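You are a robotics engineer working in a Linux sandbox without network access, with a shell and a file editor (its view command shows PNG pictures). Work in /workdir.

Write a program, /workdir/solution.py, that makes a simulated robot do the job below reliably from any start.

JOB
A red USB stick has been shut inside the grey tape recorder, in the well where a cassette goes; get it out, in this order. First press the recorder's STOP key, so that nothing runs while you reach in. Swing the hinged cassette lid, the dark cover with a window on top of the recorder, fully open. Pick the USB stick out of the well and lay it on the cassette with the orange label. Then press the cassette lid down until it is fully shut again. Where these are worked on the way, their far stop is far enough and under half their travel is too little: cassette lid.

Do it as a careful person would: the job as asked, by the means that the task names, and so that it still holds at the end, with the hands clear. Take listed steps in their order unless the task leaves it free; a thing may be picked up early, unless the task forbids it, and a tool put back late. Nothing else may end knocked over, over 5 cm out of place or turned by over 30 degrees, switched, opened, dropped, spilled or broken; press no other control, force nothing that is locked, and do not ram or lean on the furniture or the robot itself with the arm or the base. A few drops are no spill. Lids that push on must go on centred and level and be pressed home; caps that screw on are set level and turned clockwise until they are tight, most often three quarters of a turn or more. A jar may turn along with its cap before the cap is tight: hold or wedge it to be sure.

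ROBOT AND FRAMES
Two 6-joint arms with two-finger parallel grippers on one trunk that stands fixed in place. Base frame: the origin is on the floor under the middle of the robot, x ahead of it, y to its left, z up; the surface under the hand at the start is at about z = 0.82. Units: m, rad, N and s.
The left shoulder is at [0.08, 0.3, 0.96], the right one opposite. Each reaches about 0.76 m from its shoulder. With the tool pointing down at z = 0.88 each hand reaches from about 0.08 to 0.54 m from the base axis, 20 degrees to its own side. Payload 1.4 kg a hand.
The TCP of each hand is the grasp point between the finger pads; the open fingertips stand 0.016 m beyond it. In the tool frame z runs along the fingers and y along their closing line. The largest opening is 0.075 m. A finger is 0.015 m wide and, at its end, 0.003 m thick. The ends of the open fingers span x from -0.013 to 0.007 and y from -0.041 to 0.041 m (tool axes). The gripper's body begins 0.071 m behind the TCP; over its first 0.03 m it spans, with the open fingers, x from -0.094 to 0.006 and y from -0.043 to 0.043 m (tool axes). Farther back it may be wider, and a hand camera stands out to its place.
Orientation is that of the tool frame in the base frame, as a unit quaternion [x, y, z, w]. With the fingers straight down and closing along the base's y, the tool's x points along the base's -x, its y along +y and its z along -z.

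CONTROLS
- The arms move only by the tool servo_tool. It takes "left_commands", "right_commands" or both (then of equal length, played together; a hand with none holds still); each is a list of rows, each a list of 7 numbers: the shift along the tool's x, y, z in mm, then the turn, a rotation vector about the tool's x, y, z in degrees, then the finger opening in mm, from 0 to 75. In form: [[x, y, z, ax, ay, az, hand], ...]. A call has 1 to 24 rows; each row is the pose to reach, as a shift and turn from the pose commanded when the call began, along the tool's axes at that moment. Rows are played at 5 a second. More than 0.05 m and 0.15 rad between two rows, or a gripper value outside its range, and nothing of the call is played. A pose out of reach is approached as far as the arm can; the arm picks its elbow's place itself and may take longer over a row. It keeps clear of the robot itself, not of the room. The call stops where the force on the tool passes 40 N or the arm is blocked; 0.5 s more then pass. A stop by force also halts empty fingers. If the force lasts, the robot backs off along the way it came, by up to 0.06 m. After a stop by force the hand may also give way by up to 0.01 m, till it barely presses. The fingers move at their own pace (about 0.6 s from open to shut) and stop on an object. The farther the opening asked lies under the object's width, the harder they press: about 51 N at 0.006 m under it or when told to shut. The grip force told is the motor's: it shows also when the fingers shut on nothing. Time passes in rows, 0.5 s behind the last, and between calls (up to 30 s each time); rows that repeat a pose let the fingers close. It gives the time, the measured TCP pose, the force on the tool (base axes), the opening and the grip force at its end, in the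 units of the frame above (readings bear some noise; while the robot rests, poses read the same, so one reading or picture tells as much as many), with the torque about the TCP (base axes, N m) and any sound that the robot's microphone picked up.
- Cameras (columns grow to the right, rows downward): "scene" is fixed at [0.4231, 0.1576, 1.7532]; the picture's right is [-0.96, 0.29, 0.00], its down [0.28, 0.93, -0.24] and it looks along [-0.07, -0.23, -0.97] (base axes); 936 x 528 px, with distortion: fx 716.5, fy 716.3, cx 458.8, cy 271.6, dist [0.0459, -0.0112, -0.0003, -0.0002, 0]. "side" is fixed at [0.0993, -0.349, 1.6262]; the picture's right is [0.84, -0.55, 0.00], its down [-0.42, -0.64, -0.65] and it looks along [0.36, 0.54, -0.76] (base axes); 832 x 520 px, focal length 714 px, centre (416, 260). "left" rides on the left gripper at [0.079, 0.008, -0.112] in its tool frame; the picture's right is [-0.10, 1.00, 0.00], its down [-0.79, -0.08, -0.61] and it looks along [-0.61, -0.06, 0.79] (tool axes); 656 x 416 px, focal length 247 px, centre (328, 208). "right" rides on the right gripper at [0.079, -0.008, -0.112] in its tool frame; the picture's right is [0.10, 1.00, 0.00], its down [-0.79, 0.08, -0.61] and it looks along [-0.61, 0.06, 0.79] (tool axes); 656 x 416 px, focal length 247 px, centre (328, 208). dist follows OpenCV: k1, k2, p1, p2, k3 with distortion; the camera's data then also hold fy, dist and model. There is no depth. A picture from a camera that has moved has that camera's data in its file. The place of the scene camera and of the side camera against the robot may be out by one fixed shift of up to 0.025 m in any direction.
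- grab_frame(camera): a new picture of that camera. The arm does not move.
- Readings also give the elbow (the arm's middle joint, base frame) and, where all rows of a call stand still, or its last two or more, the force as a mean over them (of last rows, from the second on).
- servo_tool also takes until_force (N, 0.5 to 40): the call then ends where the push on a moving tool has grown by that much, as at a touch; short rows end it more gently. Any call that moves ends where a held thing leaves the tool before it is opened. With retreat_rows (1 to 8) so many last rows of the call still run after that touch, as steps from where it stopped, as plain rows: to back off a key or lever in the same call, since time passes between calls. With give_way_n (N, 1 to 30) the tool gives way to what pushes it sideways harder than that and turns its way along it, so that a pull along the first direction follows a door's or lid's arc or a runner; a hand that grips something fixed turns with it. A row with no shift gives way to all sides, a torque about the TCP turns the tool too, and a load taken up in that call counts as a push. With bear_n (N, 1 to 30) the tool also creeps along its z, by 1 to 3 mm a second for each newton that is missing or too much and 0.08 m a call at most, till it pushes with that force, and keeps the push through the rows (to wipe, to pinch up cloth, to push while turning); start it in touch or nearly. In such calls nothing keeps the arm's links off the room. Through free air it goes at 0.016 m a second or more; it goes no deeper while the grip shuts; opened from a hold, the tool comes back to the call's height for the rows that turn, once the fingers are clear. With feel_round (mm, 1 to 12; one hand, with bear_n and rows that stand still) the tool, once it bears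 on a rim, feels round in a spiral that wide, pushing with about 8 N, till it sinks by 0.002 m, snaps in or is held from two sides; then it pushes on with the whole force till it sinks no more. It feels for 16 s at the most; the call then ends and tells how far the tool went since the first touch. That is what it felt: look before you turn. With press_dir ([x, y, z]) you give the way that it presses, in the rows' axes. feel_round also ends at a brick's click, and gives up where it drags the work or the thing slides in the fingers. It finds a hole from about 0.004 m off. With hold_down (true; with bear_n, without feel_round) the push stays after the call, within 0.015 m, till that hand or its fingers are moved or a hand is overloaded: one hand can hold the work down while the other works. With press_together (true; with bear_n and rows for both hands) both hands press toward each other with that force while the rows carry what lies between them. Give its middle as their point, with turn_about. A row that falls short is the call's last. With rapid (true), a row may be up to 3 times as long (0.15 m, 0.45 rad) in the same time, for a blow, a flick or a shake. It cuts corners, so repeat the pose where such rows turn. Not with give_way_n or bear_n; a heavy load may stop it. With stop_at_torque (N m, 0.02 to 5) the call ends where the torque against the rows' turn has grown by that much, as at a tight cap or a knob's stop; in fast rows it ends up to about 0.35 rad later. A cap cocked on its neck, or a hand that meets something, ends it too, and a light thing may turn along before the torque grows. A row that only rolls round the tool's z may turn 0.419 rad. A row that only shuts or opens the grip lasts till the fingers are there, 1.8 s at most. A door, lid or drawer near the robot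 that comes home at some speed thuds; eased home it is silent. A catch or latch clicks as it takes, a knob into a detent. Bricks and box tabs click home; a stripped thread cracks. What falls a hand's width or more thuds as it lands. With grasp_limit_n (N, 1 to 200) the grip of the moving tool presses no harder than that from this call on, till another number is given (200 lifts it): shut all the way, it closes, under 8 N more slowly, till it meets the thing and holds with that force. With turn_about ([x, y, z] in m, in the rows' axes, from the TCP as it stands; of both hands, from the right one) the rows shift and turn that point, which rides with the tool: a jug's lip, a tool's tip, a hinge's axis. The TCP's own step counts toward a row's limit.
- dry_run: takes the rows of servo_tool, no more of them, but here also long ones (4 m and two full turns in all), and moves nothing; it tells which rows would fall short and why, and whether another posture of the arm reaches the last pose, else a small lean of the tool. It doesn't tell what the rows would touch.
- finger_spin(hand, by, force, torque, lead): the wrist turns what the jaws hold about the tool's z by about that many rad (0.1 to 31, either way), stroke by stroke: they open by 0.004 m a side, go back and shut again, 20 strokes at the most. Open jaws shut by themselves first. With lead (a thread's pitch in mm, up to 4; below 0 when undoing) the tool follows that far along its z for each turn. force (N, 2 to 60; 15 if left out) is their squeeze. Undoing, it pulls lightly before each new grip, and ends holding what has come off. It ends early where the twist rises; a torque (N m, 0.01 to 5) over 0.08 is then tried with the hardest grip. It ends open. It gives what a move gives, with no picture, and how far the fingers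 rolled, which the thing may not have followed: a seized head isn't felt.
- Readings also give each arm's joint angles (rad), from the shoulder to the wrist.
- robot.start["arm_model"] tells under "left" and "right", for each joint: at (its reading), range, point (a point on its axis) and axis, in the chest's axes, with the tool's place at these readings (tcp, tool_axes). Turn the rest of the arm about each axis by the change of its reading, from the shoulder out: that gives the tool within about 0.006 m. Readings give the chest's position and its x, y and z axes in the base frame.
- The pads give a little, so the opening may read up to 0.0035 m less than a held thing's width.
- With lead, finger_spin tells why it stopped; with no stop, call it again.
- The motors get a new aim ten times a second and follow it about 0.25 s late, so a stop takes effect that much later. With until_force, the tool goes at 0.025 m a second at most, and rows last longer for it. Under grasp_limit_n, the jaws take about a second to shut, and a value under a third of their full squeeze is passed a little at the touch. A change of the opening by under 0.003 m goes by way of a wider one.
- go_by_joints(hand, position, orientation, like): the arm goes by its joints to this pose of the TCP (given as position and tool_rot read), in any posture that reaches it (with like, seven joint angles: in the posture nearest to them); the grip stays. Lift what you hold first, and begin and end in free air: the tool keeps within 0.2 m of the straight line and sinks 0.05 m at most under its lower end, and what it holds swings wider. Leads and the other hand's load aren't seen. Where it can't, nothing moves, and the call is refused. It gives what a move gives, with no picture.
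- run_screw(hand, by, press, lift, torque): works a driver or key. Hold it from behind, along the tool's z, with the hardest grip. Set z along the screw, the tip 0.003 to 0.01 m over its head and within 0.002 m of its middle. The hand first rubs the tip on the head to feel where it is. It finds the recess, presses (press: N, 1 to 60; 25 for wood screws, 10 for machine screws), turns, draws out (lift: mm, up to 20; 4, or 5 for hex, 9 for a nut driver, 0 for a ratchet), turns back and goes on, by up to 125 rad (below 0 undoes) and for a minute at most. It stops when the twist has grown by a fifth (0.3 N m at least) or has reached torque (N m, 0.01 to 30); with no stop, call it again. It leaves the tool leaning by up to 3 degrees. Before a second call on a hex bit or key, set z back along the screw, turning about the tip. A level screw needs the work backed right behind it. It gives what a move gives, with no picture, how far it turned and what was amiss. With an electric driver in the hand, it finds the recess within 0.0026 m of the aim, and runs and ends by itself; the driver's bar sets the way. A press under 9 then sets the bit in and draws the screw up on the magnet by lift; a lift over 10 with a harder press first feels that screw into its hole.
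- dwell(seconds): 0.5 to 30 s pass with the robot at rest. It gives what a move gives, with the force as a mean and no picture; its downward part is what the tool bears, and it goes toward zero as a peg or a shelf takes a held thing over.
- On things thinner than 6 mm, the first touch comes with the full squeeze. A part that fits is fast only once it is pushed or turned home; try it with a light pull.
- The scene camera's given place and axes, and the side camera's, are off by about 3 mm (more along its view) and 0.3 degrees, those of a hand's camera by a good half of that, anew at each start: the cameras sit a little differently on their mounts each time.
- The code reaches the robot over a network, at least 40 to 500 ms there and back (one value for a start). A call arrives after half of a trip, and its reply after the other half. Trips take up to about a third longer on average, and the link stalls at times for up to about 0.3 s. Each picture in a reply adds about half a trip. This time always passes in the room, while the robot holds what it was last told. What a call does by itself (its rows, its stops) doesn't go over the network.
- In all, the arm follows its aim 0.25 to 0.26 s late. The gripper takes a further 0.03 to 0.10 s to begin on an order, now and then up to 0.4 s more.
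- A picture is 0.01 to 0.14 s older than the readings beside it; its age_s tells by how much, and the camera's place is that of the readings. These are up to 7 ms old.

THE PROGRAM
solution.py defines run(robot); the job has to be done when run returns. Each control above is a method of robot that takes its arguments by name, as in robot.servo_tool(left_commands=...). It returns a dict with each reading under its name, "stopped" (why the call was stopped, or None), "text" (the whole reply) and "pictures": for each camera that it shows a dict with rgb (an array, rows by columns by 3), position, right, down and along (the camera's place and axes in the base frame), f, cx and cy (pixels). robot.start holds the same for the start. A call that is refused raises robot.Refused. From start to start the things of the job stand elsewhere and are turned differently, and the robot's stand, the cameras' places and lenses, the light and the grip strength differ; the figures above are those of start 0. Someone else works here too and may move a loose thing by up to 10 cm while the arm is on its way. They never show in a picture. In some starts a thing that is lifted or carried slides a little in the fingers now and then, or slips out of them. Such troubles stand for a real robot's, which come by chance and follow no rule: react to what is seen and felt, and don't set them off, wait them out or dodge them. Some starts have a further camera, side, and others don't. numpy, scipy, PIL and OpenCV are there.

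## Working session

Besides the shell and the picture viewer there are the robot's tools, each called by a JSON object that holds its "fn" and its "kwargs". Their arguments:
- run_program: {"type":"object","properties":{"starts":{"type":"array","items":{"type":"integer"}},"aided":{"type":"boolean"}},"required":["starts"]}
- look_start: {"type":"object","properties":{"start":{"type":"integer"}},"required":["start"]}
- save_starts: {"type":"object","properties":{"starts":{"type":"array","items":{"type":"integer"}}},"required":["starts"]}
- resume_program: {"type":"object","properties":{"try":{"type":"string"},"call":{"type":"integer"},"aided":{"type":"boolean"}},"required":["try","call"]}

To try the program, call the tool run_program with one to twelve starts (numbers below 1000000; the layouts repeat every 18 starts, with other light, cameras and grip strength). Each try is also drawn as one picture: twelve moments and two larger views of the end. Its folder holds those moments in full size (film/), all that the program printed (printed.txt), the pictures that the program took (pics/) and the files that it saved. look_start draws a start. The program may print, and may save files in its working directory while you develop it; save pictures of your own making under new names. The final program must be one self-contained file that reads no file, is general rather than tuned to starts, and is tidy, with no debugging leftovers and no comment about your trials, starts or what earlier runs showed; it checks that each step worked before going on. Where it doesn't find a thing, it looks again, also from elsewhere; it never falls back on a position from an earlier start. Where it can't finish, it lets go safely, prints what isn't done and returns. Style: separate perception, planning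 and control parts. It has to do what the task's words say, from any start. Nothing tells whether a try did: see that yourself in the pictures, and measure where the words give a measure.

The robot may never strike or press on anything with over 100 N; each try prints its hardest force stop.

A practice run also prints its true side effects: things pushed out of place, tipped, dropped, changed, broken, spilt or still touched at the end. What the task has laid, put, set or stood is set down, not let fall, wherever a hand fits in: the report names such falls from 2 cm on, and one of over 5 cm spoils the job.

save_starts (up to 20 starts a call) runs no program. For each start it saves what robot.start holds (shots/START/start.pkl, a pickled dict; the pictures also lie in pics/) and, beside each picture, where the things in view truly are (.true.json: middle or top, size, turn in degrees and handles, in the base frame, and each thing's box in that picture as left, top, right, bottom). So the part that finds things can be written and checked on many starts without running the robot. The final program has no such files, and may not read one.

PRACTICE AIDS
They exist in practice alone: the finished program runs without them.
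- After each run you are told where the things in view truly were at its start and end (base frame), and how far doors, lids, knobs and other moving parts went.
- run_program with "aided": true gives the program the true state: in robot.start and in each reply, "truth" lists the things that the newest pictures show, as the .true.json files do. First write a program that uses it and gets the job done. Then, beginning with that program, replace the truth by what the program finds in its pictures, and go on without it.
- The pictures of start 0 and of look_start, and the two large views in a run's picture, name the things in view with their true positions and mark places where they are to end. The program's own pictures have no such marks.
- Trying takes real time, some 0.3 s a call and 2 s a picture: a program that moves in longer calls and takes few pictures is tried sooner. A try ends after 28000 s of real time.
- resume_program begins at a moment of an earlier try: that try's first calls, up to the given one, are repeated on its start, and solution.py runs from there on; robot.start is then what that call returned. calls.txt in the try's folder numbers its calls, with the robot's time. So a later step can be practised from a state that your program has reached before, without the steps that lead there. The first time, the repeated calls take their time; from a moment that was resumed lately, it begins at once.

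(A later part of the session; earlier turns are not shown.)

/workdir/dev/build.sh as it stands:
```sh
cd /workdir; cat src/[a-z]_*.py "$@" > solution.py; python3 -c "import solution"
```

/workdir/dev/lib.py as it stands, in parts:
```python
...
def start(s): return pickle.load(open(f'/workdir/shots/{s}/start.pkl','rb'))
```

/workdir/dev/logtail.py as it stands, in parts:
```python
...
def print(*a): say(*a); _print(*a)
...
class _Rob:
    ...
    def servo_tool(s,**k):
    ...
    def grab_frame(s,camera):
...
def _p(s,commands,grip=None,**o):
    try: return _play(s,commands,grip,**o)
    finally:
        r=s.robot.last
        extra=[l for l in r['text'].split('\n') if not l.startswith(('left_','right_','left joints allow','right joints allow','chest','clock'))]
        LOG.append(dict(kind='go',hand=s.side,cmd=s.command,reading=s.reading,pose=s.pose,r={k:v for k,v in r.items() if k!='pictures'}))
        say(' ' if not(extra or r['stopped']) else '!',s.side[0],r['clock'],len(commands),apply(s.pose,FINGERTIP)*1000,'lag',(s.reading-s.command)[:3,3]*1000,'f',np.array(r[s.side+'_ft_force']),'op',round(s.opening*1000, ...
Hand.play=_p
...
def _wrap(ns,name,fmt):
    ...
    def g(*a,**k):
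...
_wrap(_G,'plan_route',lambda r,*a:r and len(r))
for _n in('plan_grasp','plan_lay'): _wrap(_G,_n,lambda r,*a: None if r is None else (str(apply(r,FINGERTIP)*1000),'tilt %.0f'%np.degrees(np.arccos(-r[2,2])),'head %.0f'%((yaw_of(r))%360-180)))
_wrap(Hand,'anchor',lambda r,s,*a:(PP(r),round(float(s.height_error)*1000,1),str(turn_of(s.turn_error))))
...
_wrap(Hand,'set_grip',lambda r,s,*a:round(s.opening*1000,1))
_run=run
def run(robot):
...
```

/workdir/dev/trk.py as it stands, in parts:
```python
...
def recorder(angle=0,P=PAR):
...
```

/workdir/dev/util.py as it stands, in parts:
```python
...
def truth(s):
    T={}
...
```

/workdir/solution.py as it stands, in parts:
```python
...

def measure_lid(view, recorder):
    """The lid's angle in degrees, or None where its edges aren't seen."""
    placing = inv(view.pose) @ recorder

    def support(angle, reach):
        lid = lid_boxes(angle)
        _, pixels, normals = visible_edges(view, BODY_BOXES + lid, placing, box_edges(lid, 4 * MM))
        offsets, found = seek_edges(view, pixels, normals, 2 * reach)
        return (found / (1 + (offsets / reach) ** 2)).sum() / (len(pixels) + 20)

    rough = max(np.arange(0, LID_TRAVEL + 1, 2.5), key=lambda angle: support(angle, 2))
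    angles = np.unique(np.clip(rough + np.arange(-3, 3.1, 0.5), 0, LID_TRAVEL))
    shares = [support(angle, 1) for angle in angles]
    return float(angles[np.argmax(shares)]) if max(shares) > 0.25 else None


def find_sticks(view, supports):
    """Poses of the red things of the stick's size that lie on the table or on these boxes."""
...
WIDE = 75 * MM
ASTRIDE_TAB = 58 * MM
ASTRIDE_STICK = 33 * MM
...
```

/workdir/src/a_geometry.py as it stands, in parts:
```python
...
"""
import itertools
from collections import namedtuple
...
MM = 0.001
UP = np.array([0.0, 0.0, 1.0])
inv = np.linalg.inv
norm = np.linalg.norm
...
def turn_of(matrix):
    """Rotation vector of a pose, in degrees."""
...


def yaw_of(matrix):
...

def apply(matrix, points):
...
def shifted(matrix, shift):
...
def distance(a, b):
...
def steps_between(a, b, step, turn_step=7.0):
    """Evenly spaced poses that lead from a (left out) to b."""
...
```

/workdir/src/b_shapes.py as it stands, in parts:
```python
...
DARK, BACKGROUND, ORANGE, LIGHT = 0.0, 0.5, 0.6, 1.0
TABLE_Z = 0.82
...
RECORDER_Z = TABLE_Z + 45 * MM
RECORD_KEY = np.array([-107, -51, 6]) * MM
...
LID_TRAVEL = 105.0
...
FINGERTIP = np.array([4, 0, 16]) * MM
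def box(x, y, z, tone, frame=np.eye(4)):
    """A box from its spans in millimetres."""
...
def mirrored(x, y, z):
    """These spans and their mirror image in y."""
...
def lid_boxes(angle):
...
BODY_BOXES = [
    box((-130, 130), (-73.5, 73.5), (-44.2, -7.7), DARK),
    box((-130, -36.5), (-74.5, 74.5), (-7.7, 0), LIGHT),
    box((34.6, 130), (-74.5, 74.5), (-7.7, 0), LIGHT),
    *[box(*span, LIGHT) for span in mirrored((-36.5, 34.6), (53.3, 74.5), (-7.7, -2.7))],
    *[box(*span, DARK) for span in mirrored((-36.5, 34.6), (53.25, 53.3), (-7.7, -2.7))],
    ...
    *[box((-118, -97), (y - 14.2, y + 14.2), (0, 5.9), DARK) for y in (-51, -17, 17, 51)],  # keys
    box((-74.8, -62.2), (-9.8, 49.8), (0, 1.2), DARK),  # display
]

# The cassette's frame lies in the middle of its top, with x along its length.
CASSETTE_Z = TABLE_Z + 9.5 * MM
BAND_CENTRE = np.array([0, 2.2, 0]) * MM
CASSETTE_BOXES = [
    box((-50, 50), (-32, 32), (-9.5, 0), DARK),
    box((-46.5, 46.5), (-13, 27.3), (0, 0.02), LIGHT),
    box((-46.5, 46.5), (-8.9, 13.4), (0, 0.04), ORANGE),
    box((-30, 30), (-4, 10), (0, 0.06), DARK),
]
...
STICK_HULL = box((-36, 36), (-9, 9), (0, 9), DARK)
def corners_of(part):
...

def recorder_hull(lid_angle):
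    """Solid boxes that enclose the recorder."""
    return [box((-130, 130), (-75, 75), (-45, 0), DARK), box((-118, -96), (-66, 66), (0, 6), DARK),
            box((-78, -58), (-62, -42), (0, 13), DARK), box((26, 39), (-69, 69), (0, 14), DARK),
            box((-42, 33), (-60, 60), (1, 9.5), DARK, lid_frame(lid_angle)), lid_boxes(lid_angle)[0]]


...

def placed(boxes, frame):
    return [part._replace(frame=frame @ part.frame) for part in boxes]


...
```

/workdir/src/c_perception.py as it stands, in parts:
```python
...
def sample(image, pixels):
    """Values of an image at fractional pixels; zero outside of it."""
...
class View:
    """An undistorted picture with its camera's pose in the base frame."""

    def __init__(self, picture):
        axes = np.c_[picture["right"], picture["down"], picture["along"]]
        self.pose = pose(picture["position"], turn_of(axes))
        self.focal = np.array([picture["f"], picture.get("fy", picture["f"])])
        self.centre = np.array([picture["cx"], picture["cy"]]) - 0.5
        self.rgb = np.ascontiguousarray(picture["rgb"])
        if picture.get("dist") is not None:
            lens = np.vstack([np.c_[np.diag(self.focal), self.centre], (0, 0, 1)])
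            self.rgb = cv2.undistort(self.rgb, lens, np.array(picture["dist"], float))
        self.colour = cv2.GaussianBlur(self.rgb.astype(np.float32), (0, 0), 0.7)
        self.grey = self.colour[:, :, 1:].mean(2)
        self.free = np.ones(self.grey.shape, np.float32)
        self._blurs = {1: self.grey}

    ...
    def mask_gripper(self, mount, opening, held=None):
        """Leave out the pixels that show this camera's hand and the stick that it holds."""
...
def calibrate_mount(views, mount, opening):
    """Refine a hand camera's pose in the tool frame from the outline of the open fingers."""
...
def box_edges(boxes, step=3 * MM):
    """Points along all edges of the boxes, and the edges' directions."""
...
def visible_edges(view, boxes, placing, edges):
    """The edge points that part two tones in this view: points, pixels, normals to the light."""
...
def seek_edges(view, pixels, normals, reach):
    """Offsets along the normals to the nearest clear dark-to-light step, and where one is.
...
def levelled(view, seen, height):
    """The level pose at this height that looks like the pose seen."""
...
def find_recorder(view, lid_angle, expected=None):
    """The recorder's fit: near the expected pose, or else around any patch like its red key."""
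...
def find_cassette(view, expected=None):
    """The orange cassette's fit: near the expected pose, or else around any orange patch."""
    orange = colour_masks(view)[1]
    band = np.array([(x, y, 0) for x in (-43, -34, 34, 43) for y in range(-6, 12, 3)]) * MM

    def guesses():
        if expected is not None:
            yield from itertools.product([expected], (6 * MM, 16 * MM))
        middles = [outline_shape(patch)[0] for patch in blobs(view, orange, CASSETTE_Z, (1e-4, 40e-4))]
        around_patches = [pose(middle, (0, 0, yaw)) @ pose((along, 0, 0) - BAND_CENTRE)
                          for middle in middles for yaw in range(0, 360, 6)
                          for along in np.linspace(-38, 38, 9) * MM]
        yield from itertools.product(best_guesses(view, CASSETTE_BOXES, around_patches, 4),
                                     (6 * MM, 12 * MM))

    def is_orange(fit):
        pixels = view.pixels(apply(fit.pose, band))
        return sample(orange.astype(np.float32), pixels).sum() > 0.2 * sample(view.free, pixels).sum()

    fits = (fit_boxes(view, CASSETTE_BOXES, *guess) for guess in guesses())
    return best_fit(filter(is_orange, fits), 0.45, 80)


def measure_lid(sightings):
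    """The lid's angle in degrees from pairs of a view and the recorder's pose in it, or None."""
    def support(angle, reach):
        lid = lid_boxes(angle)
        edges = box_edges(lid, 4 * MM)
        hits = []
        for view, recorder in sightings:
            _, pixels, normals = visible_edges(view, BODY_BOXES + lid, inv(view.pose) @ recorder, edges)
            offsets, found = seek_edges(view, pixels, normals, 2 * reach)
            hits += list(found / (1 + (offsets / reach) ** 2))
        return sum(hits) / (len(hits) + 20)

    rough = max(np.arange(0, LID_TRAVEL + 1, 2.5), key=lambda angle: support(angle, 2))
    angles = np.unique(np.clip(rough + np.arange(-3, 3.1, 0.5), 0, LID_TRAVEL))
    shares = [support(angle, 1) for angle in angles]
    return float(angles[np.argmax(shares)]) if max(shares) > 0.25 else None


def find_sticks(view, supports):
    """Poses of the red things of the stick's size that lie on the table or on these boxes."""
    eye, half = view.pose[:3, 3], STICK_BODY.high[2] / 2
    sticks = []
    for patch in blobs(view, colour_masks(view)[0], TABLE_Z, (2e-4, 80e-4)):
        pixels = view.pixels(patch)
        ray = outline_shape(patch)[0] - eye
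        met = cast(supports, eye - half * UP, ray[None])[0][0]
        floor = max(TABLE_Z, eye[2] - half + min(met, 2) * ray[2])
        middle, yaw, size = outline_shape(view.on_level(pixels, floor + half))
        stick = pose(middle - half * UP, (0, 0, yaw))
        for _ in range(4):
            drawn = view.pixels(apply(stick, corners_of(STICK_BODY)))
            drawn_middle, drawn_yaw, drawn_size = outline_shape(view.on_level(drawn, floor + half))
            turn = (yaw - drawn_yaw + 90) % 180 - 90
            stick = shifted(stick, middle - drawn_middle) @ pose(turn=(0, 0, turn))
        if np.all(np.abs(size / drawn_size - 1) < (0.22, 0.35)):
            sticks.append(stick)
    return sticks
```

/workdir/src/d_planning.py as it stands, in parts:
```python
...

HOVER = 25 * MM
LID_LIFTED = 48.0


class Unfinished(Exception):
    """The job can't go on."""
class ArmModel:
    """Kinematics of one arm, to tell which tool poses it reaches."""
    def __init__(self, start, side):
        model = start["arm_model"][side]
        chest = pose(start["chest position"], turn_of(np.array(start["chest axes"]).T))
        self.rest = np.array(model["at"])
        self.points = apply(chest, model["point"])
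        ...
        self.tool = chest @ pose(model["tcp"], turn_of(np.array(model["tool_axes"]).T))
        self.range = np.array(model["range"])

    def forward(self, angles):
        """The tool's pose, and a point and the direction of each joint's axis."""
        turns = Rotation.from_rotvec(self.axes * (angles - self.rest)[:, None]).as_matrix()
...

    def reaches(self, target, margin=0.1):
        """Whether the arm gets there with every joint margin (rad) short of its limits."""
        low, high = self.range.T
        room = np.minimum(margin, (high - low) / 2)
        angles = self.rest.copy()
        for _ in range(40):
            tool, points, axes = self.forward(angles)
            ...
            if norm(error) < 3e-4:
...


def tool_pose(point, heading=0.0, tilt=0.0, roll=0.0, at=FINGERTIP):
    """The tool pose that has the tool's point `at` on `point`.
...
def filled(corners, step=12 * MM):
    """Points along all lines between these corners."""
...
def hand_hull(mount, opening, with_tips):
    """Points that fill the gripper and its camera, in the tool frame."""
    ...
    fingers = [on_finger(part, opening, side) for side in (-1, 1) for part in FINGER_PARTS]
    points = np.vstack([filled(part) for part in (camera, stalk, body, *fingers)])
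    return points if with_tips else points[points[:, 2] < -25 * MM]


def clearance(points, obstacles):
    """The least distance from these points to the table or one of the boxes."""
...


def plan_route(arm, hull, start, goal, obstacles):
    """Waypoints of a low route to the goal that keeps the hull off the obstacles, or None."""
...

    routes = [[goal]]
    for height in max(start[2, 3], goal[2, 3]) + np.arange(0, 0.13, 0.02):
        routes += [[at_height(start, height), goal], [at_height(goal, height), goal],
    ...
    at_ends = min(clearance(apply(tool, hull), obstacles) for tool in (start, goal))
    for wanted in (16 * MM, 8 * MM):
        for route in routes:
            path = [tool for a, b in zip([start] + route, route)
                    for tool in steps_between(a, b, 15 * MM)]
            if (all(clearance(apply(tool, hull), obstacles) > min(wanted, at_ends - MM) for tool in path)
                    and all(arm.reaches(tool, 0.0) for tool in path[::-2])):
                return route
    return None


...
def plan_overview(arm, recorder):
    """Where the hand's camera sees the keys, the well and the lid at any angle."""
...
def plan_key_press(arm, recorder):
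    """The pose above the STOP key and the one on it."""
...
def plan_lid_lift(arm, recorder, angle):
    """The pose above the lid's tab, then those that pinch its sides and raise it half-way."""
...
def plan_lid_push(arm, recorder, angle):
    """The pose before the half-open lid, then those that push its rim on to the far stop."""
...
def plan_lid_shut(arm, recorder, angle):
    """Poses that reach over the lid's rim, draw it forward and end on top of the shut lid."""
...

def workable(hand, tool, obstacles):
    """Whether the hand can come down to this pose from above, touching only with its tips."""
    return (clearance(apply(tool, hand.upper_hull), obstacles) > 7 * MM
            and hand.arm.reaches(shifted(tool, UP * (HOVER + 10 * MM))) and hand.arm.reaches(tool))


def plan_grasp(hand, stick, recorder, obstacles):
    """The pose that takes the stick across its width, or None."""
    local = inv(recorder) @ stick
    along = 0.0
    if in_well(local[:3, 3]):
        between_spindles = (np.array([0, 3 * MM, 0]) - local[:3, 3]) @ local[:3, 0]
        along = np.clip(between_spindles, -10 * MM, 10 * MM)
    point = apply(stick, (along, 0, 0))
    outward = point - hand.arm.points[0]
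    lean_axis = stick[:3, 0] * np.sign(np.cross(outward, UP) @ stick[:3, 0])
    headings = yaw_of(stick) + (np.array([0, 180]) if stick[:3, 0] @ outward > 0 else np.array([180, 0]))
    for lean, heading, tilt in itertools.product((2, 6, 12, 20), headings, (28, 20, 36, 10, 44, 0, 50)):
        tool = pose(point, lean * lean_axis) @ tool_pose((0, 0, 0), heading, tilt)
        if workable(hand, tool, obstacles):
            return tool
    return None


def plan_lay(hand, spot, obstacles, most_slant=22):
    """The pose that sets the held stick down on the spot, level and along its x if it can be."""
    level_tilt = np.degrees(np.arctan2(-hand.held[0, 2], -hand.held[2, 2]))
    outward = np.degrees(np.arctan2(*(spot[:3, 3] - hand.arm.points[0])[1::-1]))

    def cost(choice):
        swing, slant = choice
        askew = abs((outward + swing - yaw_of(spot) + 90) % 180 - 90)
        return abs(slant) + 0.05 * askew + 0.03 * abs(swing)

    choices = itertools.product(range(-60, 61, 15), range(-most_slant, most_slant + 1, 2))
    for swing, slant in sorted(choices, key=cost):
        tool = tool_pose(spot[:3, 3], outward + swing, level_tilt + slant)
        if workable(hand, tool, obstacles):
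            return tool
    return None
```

View /workdir/dev/m1.png

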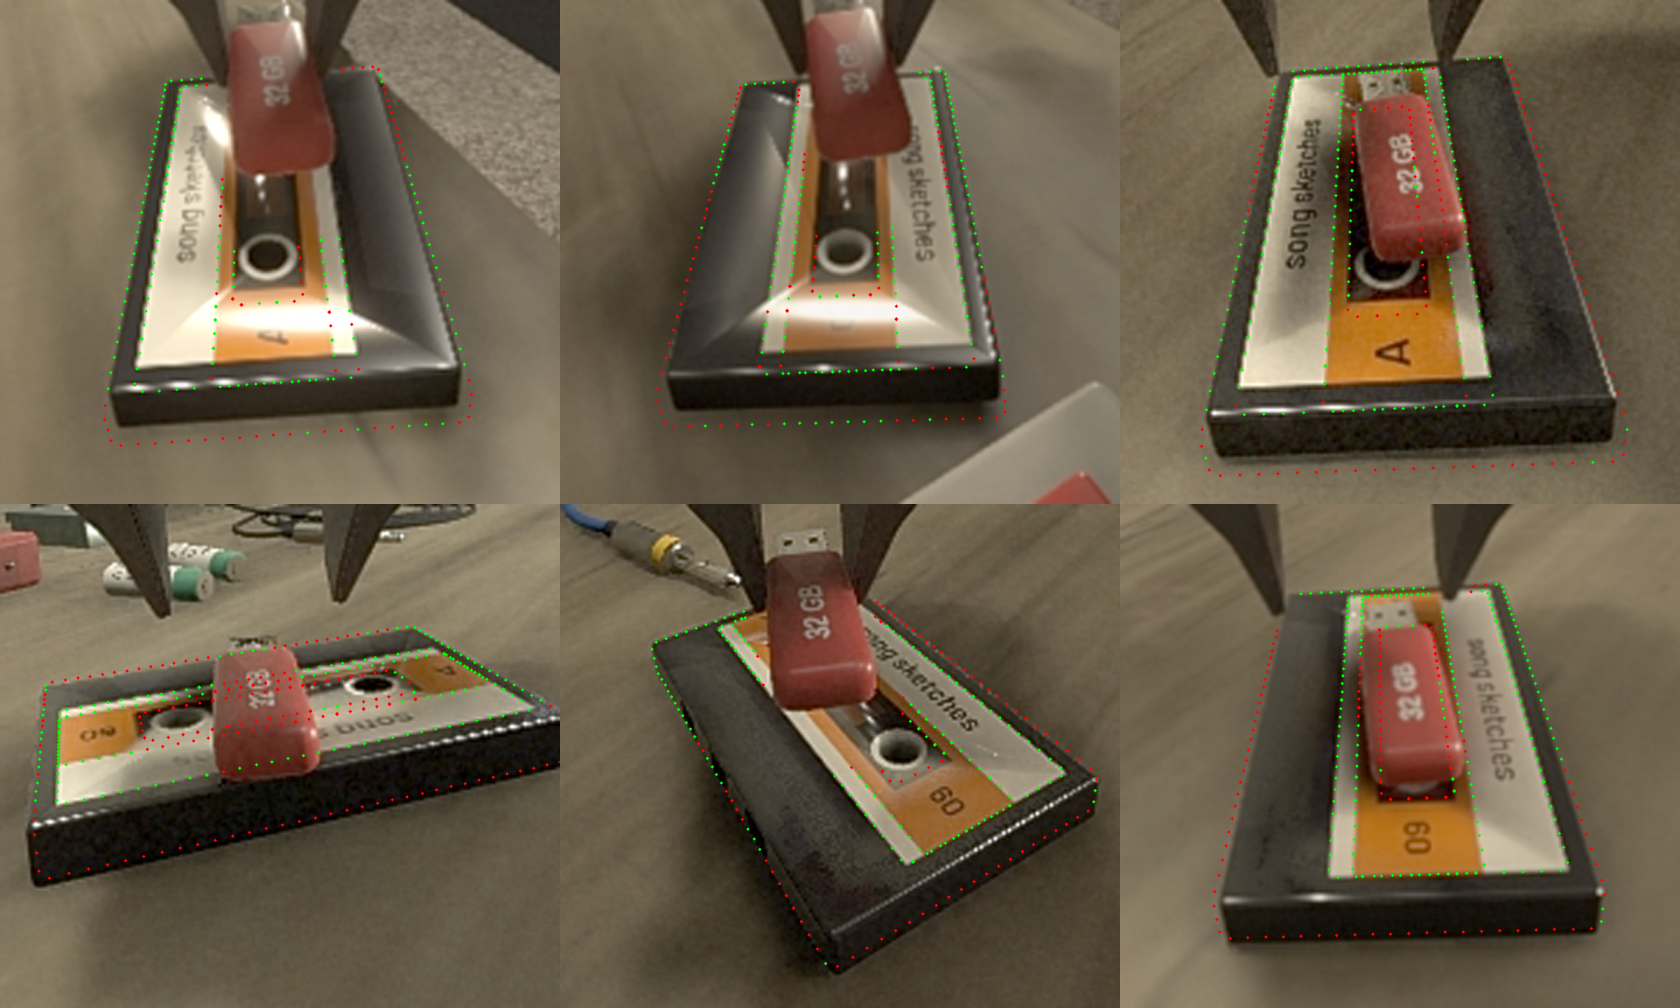

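```bash
cd /workdir && cp -r src dev/src_v1 && python3 - <<'E'
p='src/c_perception.py'; s=open(p).read()
s=s.replace('''    band = np.array([(x, y, 0) for x in (-43, -34, 34, 43) for y in range(-6, 12, 3)]) * MM
''','''    band = np.array([(x, y, 0) for x in range(-44, 45, 4) for y in (-6.5, -2, 2.5, 7, 11.5)
                     if abs(x) > 30 or abs(y - 2.5) > 8]) * MM
''')
a=s.index('def measure_lid('); b=s.index('def find_sticks')
s=s[:a]+'''def measure_lid(view, recorder):
    """The lid's angle in degrees, or None where its edges aren't seen."""
    placing = inv(view.pose) @ recorder

    def support(angle, reach):
        lid = lid_boxes(angle)
        _, pixels, normals = visible_edges(view, BODY_BOXES + lid, placing, box_edges(lid, 4 * MM))
        offsets, found = seek_edges(view, pixels, normals, 2 * reach)
        return (found / (1 + (offsets / reach) ** 2)).sum() / (len(pixels) + 20)

    rough = max(np.arange(0, LID_TRAVEL + 1, 2.5), key=lambda angle: support(angle, 2))
    angles = np.unique(np.clip(rough + np.arange(-3, 3.1, 0.5), 0, LID_TRAVEL))
    shares = [support(angle, 1) for angle in angles]
    return float(angles[np.argmax(shares)]) if max(shares) > 0.25 else None


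'''+s[b:].rstrip()+'''


def clutter(view, point):
    """How far the table around a point is from looking plain."""
    around = np.mgrid[-50:51:2, -50:51:2, 0:1].squeeze().T * MM
    pixels = view.pixels(point + around)
    patch = np.log(sample(view.colour, pixels) + 8)
    detail = norm(patch - cv2.GaussianBlur(patch, (0, 0), 4), axis=2)
    return np.percentile(detail, 99) + 10 * (1 - sample(view.free, pixels).mean())


'''
s=s.replace('''    def __init__(self, picture):
        axes''','''    def __init__(self, picture, hand=None):
        self.hand = hand
        axes''')
open(p,'w').write(s)

p='src/b_shapes.py'; s=open(p).read()
a=s.index('def recorder_hull'); b=s.index('def placed')
s=s[:a]+s[b:]
s=s.replace('''# display
]
''','''# display
]
FITTINGS = [box((-78, -58), (-62, -42), (0, 13), DARK),  # volume knob
            *[box(*span, LIGHT) for span in mirrored((-1, 5), (18, 24), (-7.7, 0))]]  # spindles
''')
open(p,'w').write(s)

p='src/d_planning.py'; s=open(p).read()
s=s.replace('''HOVER = 25 * MM
LID_LIFTED = 48.0
''','''WIDE, ASTRIDE_TAB, ASTRIDE_STICK = 75 * MM, 58 * MM, 32 * MM  # openings of the gripper
HOVER = 25 * MM
CARRY = 38 * MM
LID_LIFTED = 48.0
STICK_TILT = 30.0
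ELBOW, LEAST_BEND = 3, 0.55  # a straighter elbow (rad) makes the readings unreliable
''')
s=s.replace('''    def reaches(self, target, margin=0.1):
        """Whether the arm gets there with every joint margin (rad) short of its limits."""
''','''    def reaches(self, target, margin):
        """Whether the arm gets there with every joint margin (rad) short of its limits."""
''').replace('''        self.range = np.array(model["range"])
''','''        self.range = np.array(model["range"])
        self.range[ELBOW, 0] = LEAST_BEND
        self.shoulder = self.points[0]
''').replace("for _ in range(40):","for _ in range(20):").replace("hand.arm.points[0]","hand.arm.shoulder")
s=s.replace("def plan_route(arm, hull, start, goal, obstacles):","def plan_route(hand, hull, goal, obstacles):").replace("    routes = [[goal]]\n","    start = hand.pose\n    routes = [[goal]]\n")
a=s.index('def plan_route'); s=s[:a]+s[a:].replace('(arm, ','(hand, ').replace('hand.arm.reaches','hand.reaches').replace('arm.reaches','hand.reaches')
a=s.index('def workable')
s=s[:a]+'''def workable(hand, tool, obstacles):
    """Whether the hand can come down to this pose from above, touching only with its tips."""
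    return (clearance(apply(tool, hand.upper_hull), obstacles) > 7 * MM
            and hand.reaches(shifted(tool, UP * HOVER)) and hand.reaches(tool)
            and hand.reaches(shifted(tool, UP * 2 * HOVER), 0.02))


def grip_point(stick, obstacles):
    """The point under the stick around which the fingertips have the most room to shut."""
    half = ASTRIDE_STICK / 2 / MM
    swept = np.array([(x, side * y, 5.5) for x in range(-9, 10, 3) for side in (-1, 1)
                      for y in (half - 4, half, half + 3)]) * MM

    def merit(shift):
        room = clearance(apply(stick, swept + shift), obstacles)
        return min(room, 5 * MM) - np.abs(shift) @ (0.1, 0.4, 0)

    shifts = np.array(list(itertools.product(range(-14, 15, 2), range(-5, 6), [0]))) * MM
    return apply(stick, max(shifts, key=merit))


def plan_grasp(hand, stick, obstacles, most_lean=24):
    """The pose that takes the stick across its width, leaning aside as little as can be; or None."""
    point = grip_point(stick, obstacles)
    outward = point - hand.arm.shoulder
    lean_axis = stick[:3, 0] * np.copysign(1, np.cross(outward, UP) @ stick[:3, 0])
    heading = yaw_of(stick) + (0 if stick[:3, 0] @ outward > 0 else 180)
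    leans = sorted(range(most_lean, -most_lean - 1, -2), key=lambda lean: abs(lean - 1))
    tilts = STICK_TILT + np.array([0, 7, -10, 14, -20, -30])
    for lean, about, tilt in itertools.product(leans, (0, 180), tilts):
        tool = pose(point, lean * lean_axis) @ tool_pose((0, 0, 0), heading + about, tilt)
        if workable(hand, tool, obstacles):
            return tool
    return None


def level_tilt(hand):
    """The tool's tilt at which the stick in its fingers lies level."""
    if hand.held is None:
        return STICK_TILT
    return np.degrees(np.arctan2(-hand.held[0, 2], -hand.held[2, 2]))


def plan_lay(hand, cassette, obstacles):
    """The pose that lays the stick on the cassette, level and along it if it can be; or None."""
    middle = cassette[:3, 3]
    outward = np.degrees(np.arctan2(*(middle - hand.arm.shoulder)[1::-1]))

    def cost(choice):
        swing, slant = choice
        askew = abs((outward + swing - yaw_of(cassette) + 90) % 180 - 90)
        return abs(slant) + 0.05 * askew + 0.03 * abs(swing)

    for swing, slant in sorted(itertools.product(range(-60, 61, 15), range(-12, 13, 3)), key=cost):
        tool = tool_pose(middle, outward + swing, level_tilt(hand) + slant)
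        if workable(hand, tool, obstacles):
            return tool
    return None


def table_spots(obstacles):
    """Points of the table that lie between the obstacles and well clear of them."""
    corners = np.vstack([corners_of(part) for part in obstacles])[:, :2].astype(np.float32)
    outline = cv2.convexHull(corners)
    lines = [np.arange(low, high, 15 * MM) for low, high in zip(corners.min(0), corners.max(0))]
    spots = [np.array([x, y, TABLE_Z]) for x, y in itertools.product(*lines)
             if cv2.pointPolygonTest(outline, (float(x), float(y)), False) > 0]
    return [spot for spot in spots if gap(spot[None], obstacles) > 55 * MM]


def plan_relay(giver, taker, spots, obstacles):
    """The pose that lays the stick on the first of the spots that both hands reach, or None."""
    for slant, spot in itertools.product((0, 10), spots):
        tool = tool_pose(spot, 0, level_tilt(giver) + slant)
        if workable(taker, tool, obstacles) and workable(giver, tool, obstacles):
            return tool
    return None


def choose_hand(hands, stick, cassette, obstacles):
    """The hand to take the stick: if it can be, one that also reaches the cassette."""
    hands = sorted(hands, key=lambda hand: (plan_lay(hand, cassette, obstacles) is None,
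                                            distance(hand.pose, stick)))
    for most_lean, hand in itertools.product((6, 12, 24), hands):
        if plan_grasp(hand, stick, obstacles, most_lean) is not None:
            return hand
    raise Unfinished("no hand can take the stick where it lies")


'''
a=s.index('def clearance'); b=s.index('def plan_route')
s=s[:a]+'''def gap(points, boxes):
    """The least distance from these points to one of the boxes."""
    gaps = [np.inf]
    for part in boxes:
        local = apply(inv(part.frame), points)
        gaps.append(norm(local - np.clip(local, part.low, part.high), axis=1).min())
    return min(gaps)


def clearance(points, obstacles):
    return min(points[:, 2].min() - TABLE_Z, gap(points, obstacles))


'''+s[b:]
s=s.replace('''    points = np.vstack([filled(part) for part in (camera, stalk, body, *fingers)])
''','''    points = np.vstack([filled(part) for part in (camera, stalk, body, *fingers)])
    points = points[np.unique(np.round(points / (3 * MM)), axis=0, return_index=True)[1]]
''')
s=s.replace('''    for wanted in (16 * MM, 8 * MM):
        for route in routes:
            path = [tool for a, b in zip([start] + route, route)
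                    for tool in steps_between(a, b, 15 * MM)]
            if (all(clearance(apply(tool, hull), obstacles) > min(wanted, at_ends - MM) for tool in path)
                    and all(hand.reaches(tool, 0.0) for tool in path[::-2])):
                return route
''','''    for room, route in itertools.product(np.minimum((16 * MM, 8 * MM), at_ends - MM), routes):
        path = [tool for a, b in zip([start] + route, route) for tool in steps_between(a, b, 15 * MM)]
        if (all(clearance(apply(tool, hull), obstacles) > room for tool in path)
                and all(hand.reaches(tool, 0.0) for tool in path[::-2])):
            return route
''')
open(p,'w').write(s)
E
cat > src/e_control.py <<'E'
# ======================================================================================
# Control
# ======================================================================================


class Slipped(Exception):
    """The stick has left the fingers."""


class Hand:
    """One arm with its camera. Its poses are the readings less the error last seen in them."""

    def __init__(self, robot, side):
        self.robot, self.side = robot, side
        self.arm = ArmModel(robot.start, side)
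        self.height_error, self.turn_error = 0.0, np.eye(3)
        self._read(robot.start)
        self.command, self.grip = self.reading, self.opening
        self.parking = shifted(self.reading, (-0.07, 0 if side == "left" else -0.1, 0.08))
        self.open_views = [View(robot.start["pictures"][side])]
        self.given_mount = self.mount = inv(self.reading) @ self.open_views[0].pose
        self.upper_hull = hand_hull(self.mount, ASTRIDE_STICK, with_tips=False)
        self.held = None  # the stick's pose in the tool frame
        self.taken_at = None  # the tool's pose when it took the stick
        self.clicks = 0

    def _read(self, reply):
        turn = Rotation.from_quat(reply[self.side + "_tool_rot"]).as_rotvec(degrees=True)
        self.reading = pose(reply[self.side + "_position"], turn)
        self.opening = reply[self.side + "_opening"]

    def _as_read(self, true):
        read = shifted(true, -UP * self.height_error)
        read[:3, :3] = self.turn_error.T @ read[:3, :3]
        return read

    @property
    def pose(self):
        true = shifted(self.reading, UP * self.height_error)
        true[:3, :3] = self.turn_error @ true[:3, :3]
        return true

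    @property
    def parked(self):
        return distance(self.pose, self.parking) < 25 * MM

    def reaches(self, tool, margin=0.13):
        return self.arm.reaches(tool, margin) and self.arm.reaches(self._as_read(tool), margin)

    def hull(self, opening):
        points = hand_hull(self.mount, opening, with_tips=True)
        if self.held is None:
            return points
        return np.vstack([points, apply(self.held, filled(corners_of(STICK_HULL)))])

    def look(self):
        """A view from the hand's camera, taken once the arm is at rest."""
        for _ in range(3):
            before = self.reading
            reply = self.robot.grab_frame(camera=self.side)
            self._read(reply)
            if distance(before, self.reading) < 2.5 * MM:
                break
            self._read(self.robot.dwell(seconds=0.5))
        view = View(reply["pictures"][self.side], self)
        if self.opening > WIDE - MM and len(self.open_views) < 5:
            self.open_views.append(view)
            self.mount = calibrate_mount(self.open_views, self.given_mount, WIDE)
        view.pose = self.pose @ self.mount
        view.mask_gripper(self.mount, self.opening, self.held)
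        return view

    def anchor(self, view, seen, height, yaw):
        """Learn the readings' error from a thing that lies level at this height and yaw.

        Corrects the view's pose too, and gives the thing's pose.
        """
        thing = pose((*seen[:2, 3], height), (0, 0, yaw))
        true = thing @ inv(seen) @ self.pose
        self.height_error = true[2, 3] - self.reading[2, 3]
        self.turn_error = true[:3, :3] @ self.reading[:3, :3].T
        view.pose = self.pose @ self.mount
        return shifted(thing, (self.pose - true)[:3, 3])

    def play(self, commands, grip=None, **options):
        """Send commanded poses as rows."""
        self.grip = float(np.clip(self.grip if grip is None else grip, 0, WIDE))
        for first in range(0, len(commands), 24):
            batch = commands[first:first + 24]
            rows = [np.r_[change[:3, 3] / MM, turn_of(change), round(self.grip / MM, 2)].tolist()
                    for change in inv(self.command) @ np.array(batch)]
            reply = self.robot.servo_tool(**{self.side + "_commands": rows}, **options)
            self._read(reply)
            self.clicks += "click" in str(reply.get("heard"))
            cut_short = reply["stopped"] or "out of reach" in reply["text"]
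            self.command = self.reading if cut_short else batch[-1]
            if self.held is not None and (self.opening < 4 * MM or "left the tool" in reply["text"]):
                self.held = None
                raise Slipped
            if cut_short:
                break

    def follow(self, targets, grip=None, step=25 * MM):
        commands = [self.command]
        for target in targets:
            commands += steps_between(commands[-1], self._as_read(target), step)
        self.play(commands[1:], grip)

    def nudge(self, shift):
        self.play(steps_between(self.command, shifted(self.command, shift), 6 * MM))

    def set_grip(self, opening, force=30):
        self.play([self.command], opening, grasp_limit_n=force)

    def settle(self, target, tolerance=1.2 * MM, tries=6):
        """Lead the command past the joints' friction till the tool is at the target."""
        for _ in range(tries):
            error = (target - self.pose)[:3, 3]
            lead = (self.command - self.reading)[:3, 3]
            if norm(error) < tolerance or lead @ error > 14 * MM * norm(error):
                break
            self.nudge(0.8 * error)

    def touch_down(self, target, early=7 * MM, late=5 * MM):
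        """Sink towards the target in small steps till the tool stalls; tells whether it did.

        A touch is looked for from `early` above the target to `late` below it.
        """
        step = 2 * MM
        above = shifted(target, UP * (early + step))
        if self.pose[2, 3] > above[2, 3]:
            self.settle(above, 2 * MM, 4)
        heights = [self.pose[2, 3]]
        while heights[-1] > target[2, 3] - late and len(heights) < 40:
            self.nudge((*np.clip(0.5 * (target - self.pose)[:2, 3], -step, step), -step))
            heights.append(self.pose[2, 3])
            pressing = self.reading[2, 3] - self.command[2, 3] > 7 * MM
            if len(heights) > 3 and heights[-4] - heights[-1] < step and pressing:
                return True
        return False

    def ease_off(self):
        """Raise the command till the tool just begins to follow, so that it presses no more."""
        height = self.reading[2, 3]
        self.nudge(UP * max(height - self.command[2, 3] - 4 * MM, MM))
        for _ in range(6):
            if self.reading[2, 3] > height + 0.5 * MM:
                break
            self.nudge(UP * 2 * MM)


E
cat > src/f_job.py <<'E'
# ======================================================================================
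# The job
# ======================================================================================

LID_UPRIGHT, LID_SHUT = 85.0, 1.0


class Workplace:
    """What is known of the things, and the looks and free moves that keep it up to date."""

    def __init__(self, robot):
        self.robot = robot
        self.left, self.right = self.hands = Hand(robot, "left"), Hand(robot, "right")
        self.camera_shifts = {name: np.zeros(3) for name in ("scene", "side")
                              if name in robot.start["pictures"]}
        self.table_views = []  # from the fixed cameras, with the arms out of the way
        self.recorder = self.cassette = self.stick = None
        self.lid_angle = 0.0

    def other(self, hand):
        return self.right if hand is self.left else self.left

    def supports(self):
        """The boxes on which the stick may lie."""
        things = ((BODY_BOXES, self.recorder), (CASSETTE_BOXES[:1], self.cassette))
        return [part for boxes, frame in things if frame is not None for part in placed(boxes, frame)]

    def obstacles(self):
        if self.recorder is None:
            return []
        return self.supports() + placed(FITTINGS + lid_boxes(self.lid_angle), self.recorder)

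    # Free moves

    def travel(self, hand, goal, grip=None):
        """Move through free air, with the other hand parked; tells whether the hand got there."""
        if goal is not hand.parking and not self.park(self.other(hand)):
            return False
        hull = hand.hull(hand.opening if grip is None else grip)
        for _ in range(3):
            route = plan_route(hand, hull, goal, self.obstacles())
            if route is None:
                hand.follow([hand.pose @ pose((0, 0, -HOVER))])
                continue
            hand.follow(route, grip)
            hand.settle(goal, 9 * MM, 2)
            if distance(hand.pose, goal) < 15 * MM:
                return True
        return False

    def park(self, hand):
        return hand.parked or self.travel(hand, hand.parking)

    # Views

    def fixed_views(self):
        for name, shift in self.camera_shifts.items():
            view = View(self.robot.grab_frame(camera=name)["pictures"][name])
            view.pose = shifted(view.pose, shift)
            yield view

    def all_views(self):
        """Views from ever more places: where the arms are, past parked arms, over the table."""
        for hand in self.hands:
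            if not hand.parked:
                yield hand.look()
                yield from self.fixed_views()
                if self.travel(hand, hand.pose @ pose((0.06, 0, -0.08))):
                    yield hand.look()
                self.park(hand)
        yield from self.fixed_views()
        for hand, inward in zip(self.hands, (-1, 1)):
            for reach, heading in ((0.3, 15), (0.3, 45), (0.3, 70), (0.44, 55), (0.42, 35)):
                ahead = apply(pose(turn=(0, 0, inward * heading)), (reach, 0, 0))
                point = np.r_[(hand.arm.shoulder + ahead)[:2], TABLE_Z + 0.15]
                if self.travel(hand, tool_pose(point, inward * heading, 150 * (reach - 0.27))):
                    yield hand.look()

    def search(self, name, sight):
        if not any(sight(view) for view in self.all_views()):
            raise Unfinished(f"the {name} is nowhere to be seen")

    # Sightings: each tells whether the view shows the thing, and takes its pose from there

    def sight_recorder(self, view):
        fit = find_recorder(view, self.lid_angle, self.recorder)
        if fit and view.hand:
            as_it_stood = self.recorder is not None and abs(yaw_of(inv(self.recorder) @ fit.pose)) < 8
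            yaw = yaw_of(self.recorder if as_it_stood else fit.pose)
            self.recorder = view.hand.anchor(view, fit.pose, RECORDER_Z, yaw)
        elif fit:
            self.recorder = levelled(view, fit.pose, RECORDER_Z)
        return bool(fit)

    def sight_cassette(self, view):
        fit = find_cassette(view, self.cassette)
        if fit and view.hand and distance(view.hand.pose, fit.pose) < 0.08:
            self.cassette = view.hand.anchor(view, fit.pose, CASSETTE_Z, yaw_of(fit.pose))
        elif fit:
            self.cassette = levelled(view, fit.pose, CASSETTE_Z)
        return bool(fit)

    def sight_stick(self, view):
        """A stick close to the recorder counts only in a view that also shows the recorder."""
        def by_recorder(stick):
            return gap(stick[None, :3, 3], placed(BODY_BOXES, self.recorder)) < 40 * MM

        shows_recorder = self.sight_recorder(view)
        self.sight_cassette(view)
        sticks = [stick for stick in find_sticks(view, self.supports())
                  if distance(stick, self.stick) < 0.2 and (shows_recorder or not by_recorder(stick))
                  and distance(stick, self.recorder @ pose(RECORD_KEY)) > 15 * MM]
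        self.stick = min(sticks, key=lambda stick: distance(stick, self.stick), default=self.stick)
        return bool(sticks)

    # Getting to the recorder

    def approach_recorder(self, plan, grip):
        """Bring the left hand to the first of plan()'s poses, planned anew from what it sees.

        Gives the poses and the view from there.
        """
        hand = self.left
        for _ in range(5):
            self.travel(hand, plan()[0], grip)
            view = hand.look()
            if not self.sight_recorder(view):
                self.search("recorder", self.sight_recorder)
                continue
            poses = plan()
            if distance(hand.pose, poses[0]) < 18 * MM:
                return poses, view
        raise Unfinished("the hand doesn't get to its place at the recorder")

    def inspect_lid(self):
        """Measure the lid's angle. Past upright it can't be told from its far stop by sight."""
        for shift in ((0, 0, 0), (-0.03, 0.03, 0), (-0.03, -0.03, 0)):
            _, view = self.approach_recorder(
                lambda: [plan_overview(self.left, self.recorder @ pose(shift))], WIDE)
            angle = measure_lid(view, self.recorder)
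            if angle is not None:
                self.lid_angle = LID_TRAVEL if angle > LID_UPRIGHT else angle
                return
        raise Unfinished("the lid can't be made out")

    def survey(self):
        """Find the things, and make the fixed cameras agree with the left hand's."""
        for hand in self.hands:
            hand.follow([shifted(hand.pose, UP * 0.05), hand.parking])
        self.table_views = list(self.fixed_views())
        if not any(self.sight_recorder(view) for view in self.table_views):
            self.search("recorder", self.sight_recorder)
        self.inspect_lid()
        for name, view in zip(self.camera_shifts, self.table_views):
            fit = find_recorder(view, self.lid_angle)
            seen = levelled(view, fit.pose, RECORDER_Z) if fit else self.recorder
            if distance(seen, self.recorder) < 40 * MM:
                self.camera_shifts[name] = (self.recorder - seen)[:3, 3]
                view.pose = shifted(view.pose, self.camera_shifts[name])
        if not any(self.sight_cassette(view) for view in self.table_views):
            self.search("orange cassette", self.sight_cassette)
        self.stick = self.recorder


def press_stop(place):
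    hand = place.left
    for _ in range(3):
        (above, key), _ = place.approach_recorder(lambda: plan_key_press(hand, place.recorder), 0)
        hand.follow([above])
        before = hand.clicks
        if hand.touch_down(key) and hand.clicks == before:
            hand.nudge(-UP * 6 * MM)
        clicked = hand.clicks > before and norm((hand.pose - key)[:2, 3]) < 8 * MM
        hand.follow([above], step=10 * MM)
        if clicked:
            return
    raise Unfinished("the STOP key doesn't click")


def lift_lid(place):
    """Pinch the tab's sides lightly, so that it pivots between the pads, and raise the lid."""
    hand = place.left
    (_, pinch, *arc), _ = place.approach_recorder(
        lambda: plan_lid_lift(hand, place.recorder, place.lid_angle), ASTRIDE_TAB)
    hand.follow([shifted(pinch, UP * 12 * MM)], step=8 * MM)
    hand.settle(shifted(pinch, UP * 10 * MM), 2 * MM, 3)
    hand.settle(pinch)
    hand.set_grip(0, force=6)
    if 30 * MM < hand.opening < 42 * MM:
        hand.follow(arc, step=8 * MM)
        place.lid_angle = LID_LIFTED
    hand.set_grip(ASTRIDE_TAB)
    hand.follow([hand.pose @ pose((0, 0, -HOVER))], step=10 * MM)


def push_lid(place):
    """Push the half-open lid on, a finger on either side of its tab; tells if it got to its stop."""
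    hand = place.left
    poses, _ = place.approach_recorder(
        lambda: plan_lid_push(hand, place.recorder, min(place.lid_angle, LID_LIFTED)), ASTRIDE_TAB)
    forward = place.recorder[:3, 0]
    hand.follow(poses, step=8 * MM)
    hand.settle(shifted(poses[-1], forward * MM), tries=4)
    at_stop = (poses[-1] - hand.pose)[:3, 3] @ forward < 3 * MM
    place.lid_angle = LID_TRAVEL
    hand.follow([shifted(poses[-1], -forward * 0.04)], step=12 * MM)
    return at_stop


def open_lid(place):
    for _ in range(7):
        at_stop = False
        if place.lid_angle < 30:
            lift_lid(place)
        else:
            at_stop = push_lid(place)
        place.inspect_lid()
        if at_stop and place.lid_angle > LID_UPRIGHT:
            return
    raise Unfinished("the lid doesn't get to its far stop")


def shut_lid(place):
    hand = place.left
    place.inspect_lid()
    for attempt in range(4):
        *arc, shut = plan_lid_shut(hand, place.recorder, place.lid_angle)
        if place.travel(hand, arc[0], ASTRIDE_TAB):
            hand.follow(arc[:3], step=10 * MM)
            hand.settle(arc[2], 2.5 * MM, 3)
            hand.follow(arc[2:], step=9 * MM)
            if hand.touch_down(shut):
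                hand.nudge(-UP * (3 + 3 * attempt) * MM)
            place.lid_angle = 0.0
            hand.follow([shifted(shut, UP * HOVER)], step=10 * MM)
        place.inspect_lid()
        if place.lid_angle <= LID_SHUT:
            return
    raise Unfinished(f"the lid stays at {place.lid_angle:.0f} degrees")


def hover_over_stick(place, hand):
    """Close in on the stick, looking anew at each stage; gives the grasp, or None."""
    if hand.parked:
        hand.set_grip(WIDE)
        hand.look()  # the open fingers show how the camera sits on the hand
    grasp = plan_grasp(hand, place.stick, place.obstacles())
    for height in (2 * HOVER, HOVER, HOVER, HOVER, HOVER):
        if (grasp is None or not place.travel(hand, shifted(grasp, UP * height), ASTRIDE_STICK)
                or not place.sight_stick(hand.look())):
            return None
        grasp = plan_grasp(hand, place.stick, place.obstacles())
        if grasp is not None and distance(hand.pose, shifted(grasp, UP * HOVER)) < 12 * MM:
            return grasp
    return None


def pick_stick(place, hand):
    """Take the stick and lift it; tells whether the hand holds it."""
    grasp = hover_over_stick(place, hand)
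    if grasp is None:
        place.travel(hand, hand.pose @ pose((0.02, 0, -0.04)))
        return False
    hand.follow([shifted(grasp, UP * 18 * MM)], step=8 * MM)
    hand.settle(shifted(grasp, UP * 15 * MM), 2 * MM, 3)
    hand.touch_down(grasp, late=10 * MM)
    hand.nudge(UP * 3 * MM)
    hand.set_grip(0, force=25)
    if 6 * MM < hand.opening < 24 * MM:
        hand.taken_at = hand.pose
        hand.held = inv(hand.pose) @ place.stick
        hand.held[1, 3] = 0  # the fingers have centred it
    else:
        hand.set_grip(ASTRIDE_STICK)
    hand.follow([shifted(hand.pose, UP * CARRY)], step=8 * MM)
    return hand.held is not None


def set_down(hand, lay):
    """Lower the held stick till it rests, let go and draw back."""
    hand.follow([shifted(lay, UP * 22 * MM)], step=8 * MM)
    hand.touch_down(lay, early=12 * MM, late=15 * MM)
    if hand.pose[2, 3] > lay[2, 3] + 6 * MM:
        hand.set_grip(0, force=4)  # a light hold lets a slanting stick pivot flat
        hand.touch_down(lay, early=30 * MM)
    hand.ease_off()
    hand.held = None
    hand.set_grip(hand.opening + 11 * MM)
    hand.follow([shifted(hand.pose, UP * CARRY)], step=8 * MM)


def lay_on_cassette(place, hand):
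    """Carry the stick to the cassette and lay it there; False where the hand can't get there."""
    for _ in range(6):
        lay = plan_lay(hand, place.cassette, place.obstacles())
        if lay is None or not place.travel(hand, shifted(lay, UP * CARRY)):
            return False
        view = hand.look()
        if not place.sight_cassette(view):
            place.search("orange cassette", place.sight_cassette)
            continue
        miss = place.cassette[:3, 3] - apply(lay, FINGERTIP)
        if norm(miss) < 15 * MM:
            set_down(hand, shifted(lay, miss))
            return True
    return False


def lay_for_other_hand(place, hand):
    """Lay the stick on a bare spot of the table that the other hand reaches too."""
    spots = sorted(table_spots(place.obstacles()),
                   key=lambda spot: min(clutter(view, spot) for view in place.table_views))
    lay = plan_relay(hand, place.other(hand), spots, place.obstacles())
    if lay is None or not place.travel(hand, shifted(lay, UP * CARRY)):
        raise Unfinished("the cassette is out of reach")
    place.sight_recorder(hand.look())
    set_down(hand, lay)


def move_stick(place):
    dropped = False
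    for _ in range(12):
        place.search("USB stick", place.sight_stick)
        off_middle = np.abs((inv(place.cassette) @ place.stick)[:2, 3])
        if np.all(off_middle < (25 * MM, 17 * MM)) and not dropped:
            return
        hand = choose_hand(place.hands, place.stick, place.cassette, place.obstacles())
        try:
            if not pick_stick(place, hand):
                continue
            if not lay_on_cassette(place, hand):
                lay_for_other_hand(place, hand)
            dropped = False
        except Slipped:
            print("The stick slipped out of the fingers.")
            dropped = True
        place.stick = hand.pose
    raise Unfinished("the stick doesn't get onto the cassette")


def check_stick(place):
    for hand in place.hands:
        place.park(hand)
    move_stick(place)


def withdraw(place, hand):
    """Put back what the hand still holds, and take it out of the way."""
    with contextlib.suppress(Slipped, place.robot.Refused):
        if hand.held is not None:
            back = place.travel(hand, shifted(hand.taken_at, UP * CARRY))
            set_down(hand, hand.taken_at if back else shifted(hand.pose, -UP * CARRY))
    with contextlib.suppress(Slipped, place.robot.Refused):
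        place.park(hand)


def run(robot):
    steps = [("find the things", Workplace.survey), ("press STOP", press_stop),
             ("open the lid", open_lid), ("lay the stick on the cassette", move_stick),
             ("shut the lid", shut_lid), ("see that the stick is still in place", check_stick)]
    place = Workplace(robot)
    for index, (name, step) in enumerate(steps):
        try:
            step(place)
        except (Unfinished, robot.Refused) as reason:
            print(f"Not done: {', '.join(left for left, _ in steps[index:])} ({reason}).")
            break
        print("Done:", name)
    for hand in place.hands:
        withdraw(place, hand)
E
sed -i 's/^import itertools/import contextlib\nimport itertools/' src/a_geometry.py
python3 - <<'E'
p='/workdir/dev/logtail.py'; s=open(p).read()
s=s.replace("'op',round","'q',np.round(r[s.side+'_joint angles'],2)[3:5].tolist(),'op',round")
s=s.replace("for _n in('plan_grasp','plan_lay'):","for _n in('plan_grasp','plan_lay','plan_relay'):").replace("'head %.0f'%((yaw_of(r))%360-180))","'head %.0f'%((yaw_of(r))%360-180),'lean %.0f'%np.degrees(np.arcsin(r[2,1])))")
s=s.replace("_run=run","_wrap(_G,'push_lid',lambda r,*a:r)\n_run=run")
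open(p,'w').write(s)
E
bash dev/build.sh dev/logtail.py; cd dev; cat > t30.py <<'E'
from lib import *
import time,types
for s in range(18):
    T=truth(s); rb=types.SimpleNamespace(start=start(s)); pl=Workplace(rb)
    pl.table_views=[View(rb.start['pictures'][n]) for n in pl.camera_shifts]
    t0=time.time(); ok=[(bool(find_recorder(v,0)),bool(find_cassette(v))) for v in pl.table_views]; tf=time.time()-t0
    pl.recorder=pose((*T['tape recorder']['centre'][:2],.865)); c=T['orange cassette']; pl.cassette=pose((*c['centre'][:2],CASSETTE_Z),(0,0,c['yaw'])); pl.lid_angle=105
    stick=pl.recorder@pose((-.009,.0115,-.0077),(0,0,91)); O=pl.obstacles(); out=[]
    for err in(0,-5,5):
        for h in pl.hands: h.turn_error=pose(turn=(err*.5,err,0))[:3,:3]; h.held=None
        pl.left.reading=plan_overview(pl.left,pl.recorder)
        tl=[round(np.degrees(np.arccos(-x[2,2]))) for x in(pl.left.reading,plan_key_press(pl.left,pl.recorder)[0],plan_lid_lift(pl.left,pl.recorder,0)[0],plan_lid_push(pl.left,pl.recorder,45)[0],plan_lid_shut(pl.left,pl.recorder,105)[0])]
        t0=time.time(); h=choose_hand(pl.hands,stick,pl.cassette,O); g=plan_grasp(h,stick,O); h.held=inv(g)@stick
        l=plan_lay(h,pl.cassette,O); d='%s t%.0f l%.0f'%(h.side[0],level_tilt(h),np.degrees(np.arcsin(g[2,1])))
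        if l is None:
            sp=sorted(table_spots(O),key=lambda p:min(clutter(v,p) for v in pl.table_views)); l=plan_relay(h,pl.other(h),sp,O); d+=' RELAY %s'%(None if l is None else np.round(apply(l,FINGERTIP)[:2]*1000))
        else: d+=' lay%.0f'%np.degrees(np.arccos(-l[2,2]))
        out.append('%s %s %.1fs'%(','.join(map(str,tl)),d,time.time()-t0))
    print(s,all(sum(ok,())),'%.1fs'%tf,' | '.join(out))
print(apply(inv(pl.recorder),grip_point(stick,O))*1000)
E
python3 t30.py
```

```text
Traceback (most recent call last):
  File "/workdir/dev/t30.py", line 7, in <module>
    pl.recorder=pose((*T['tape recorder']['centre'][:2],.865)); c=T['orange cassette']; pl.cassette=pose((*c['centre'][:2],CASSETTE_Z),(0,0,c['yaw'])); pl.lid_angle=105
                       ~^^^^^^^^^^^^^^^^^
KeyError: 'tape recorder'
```

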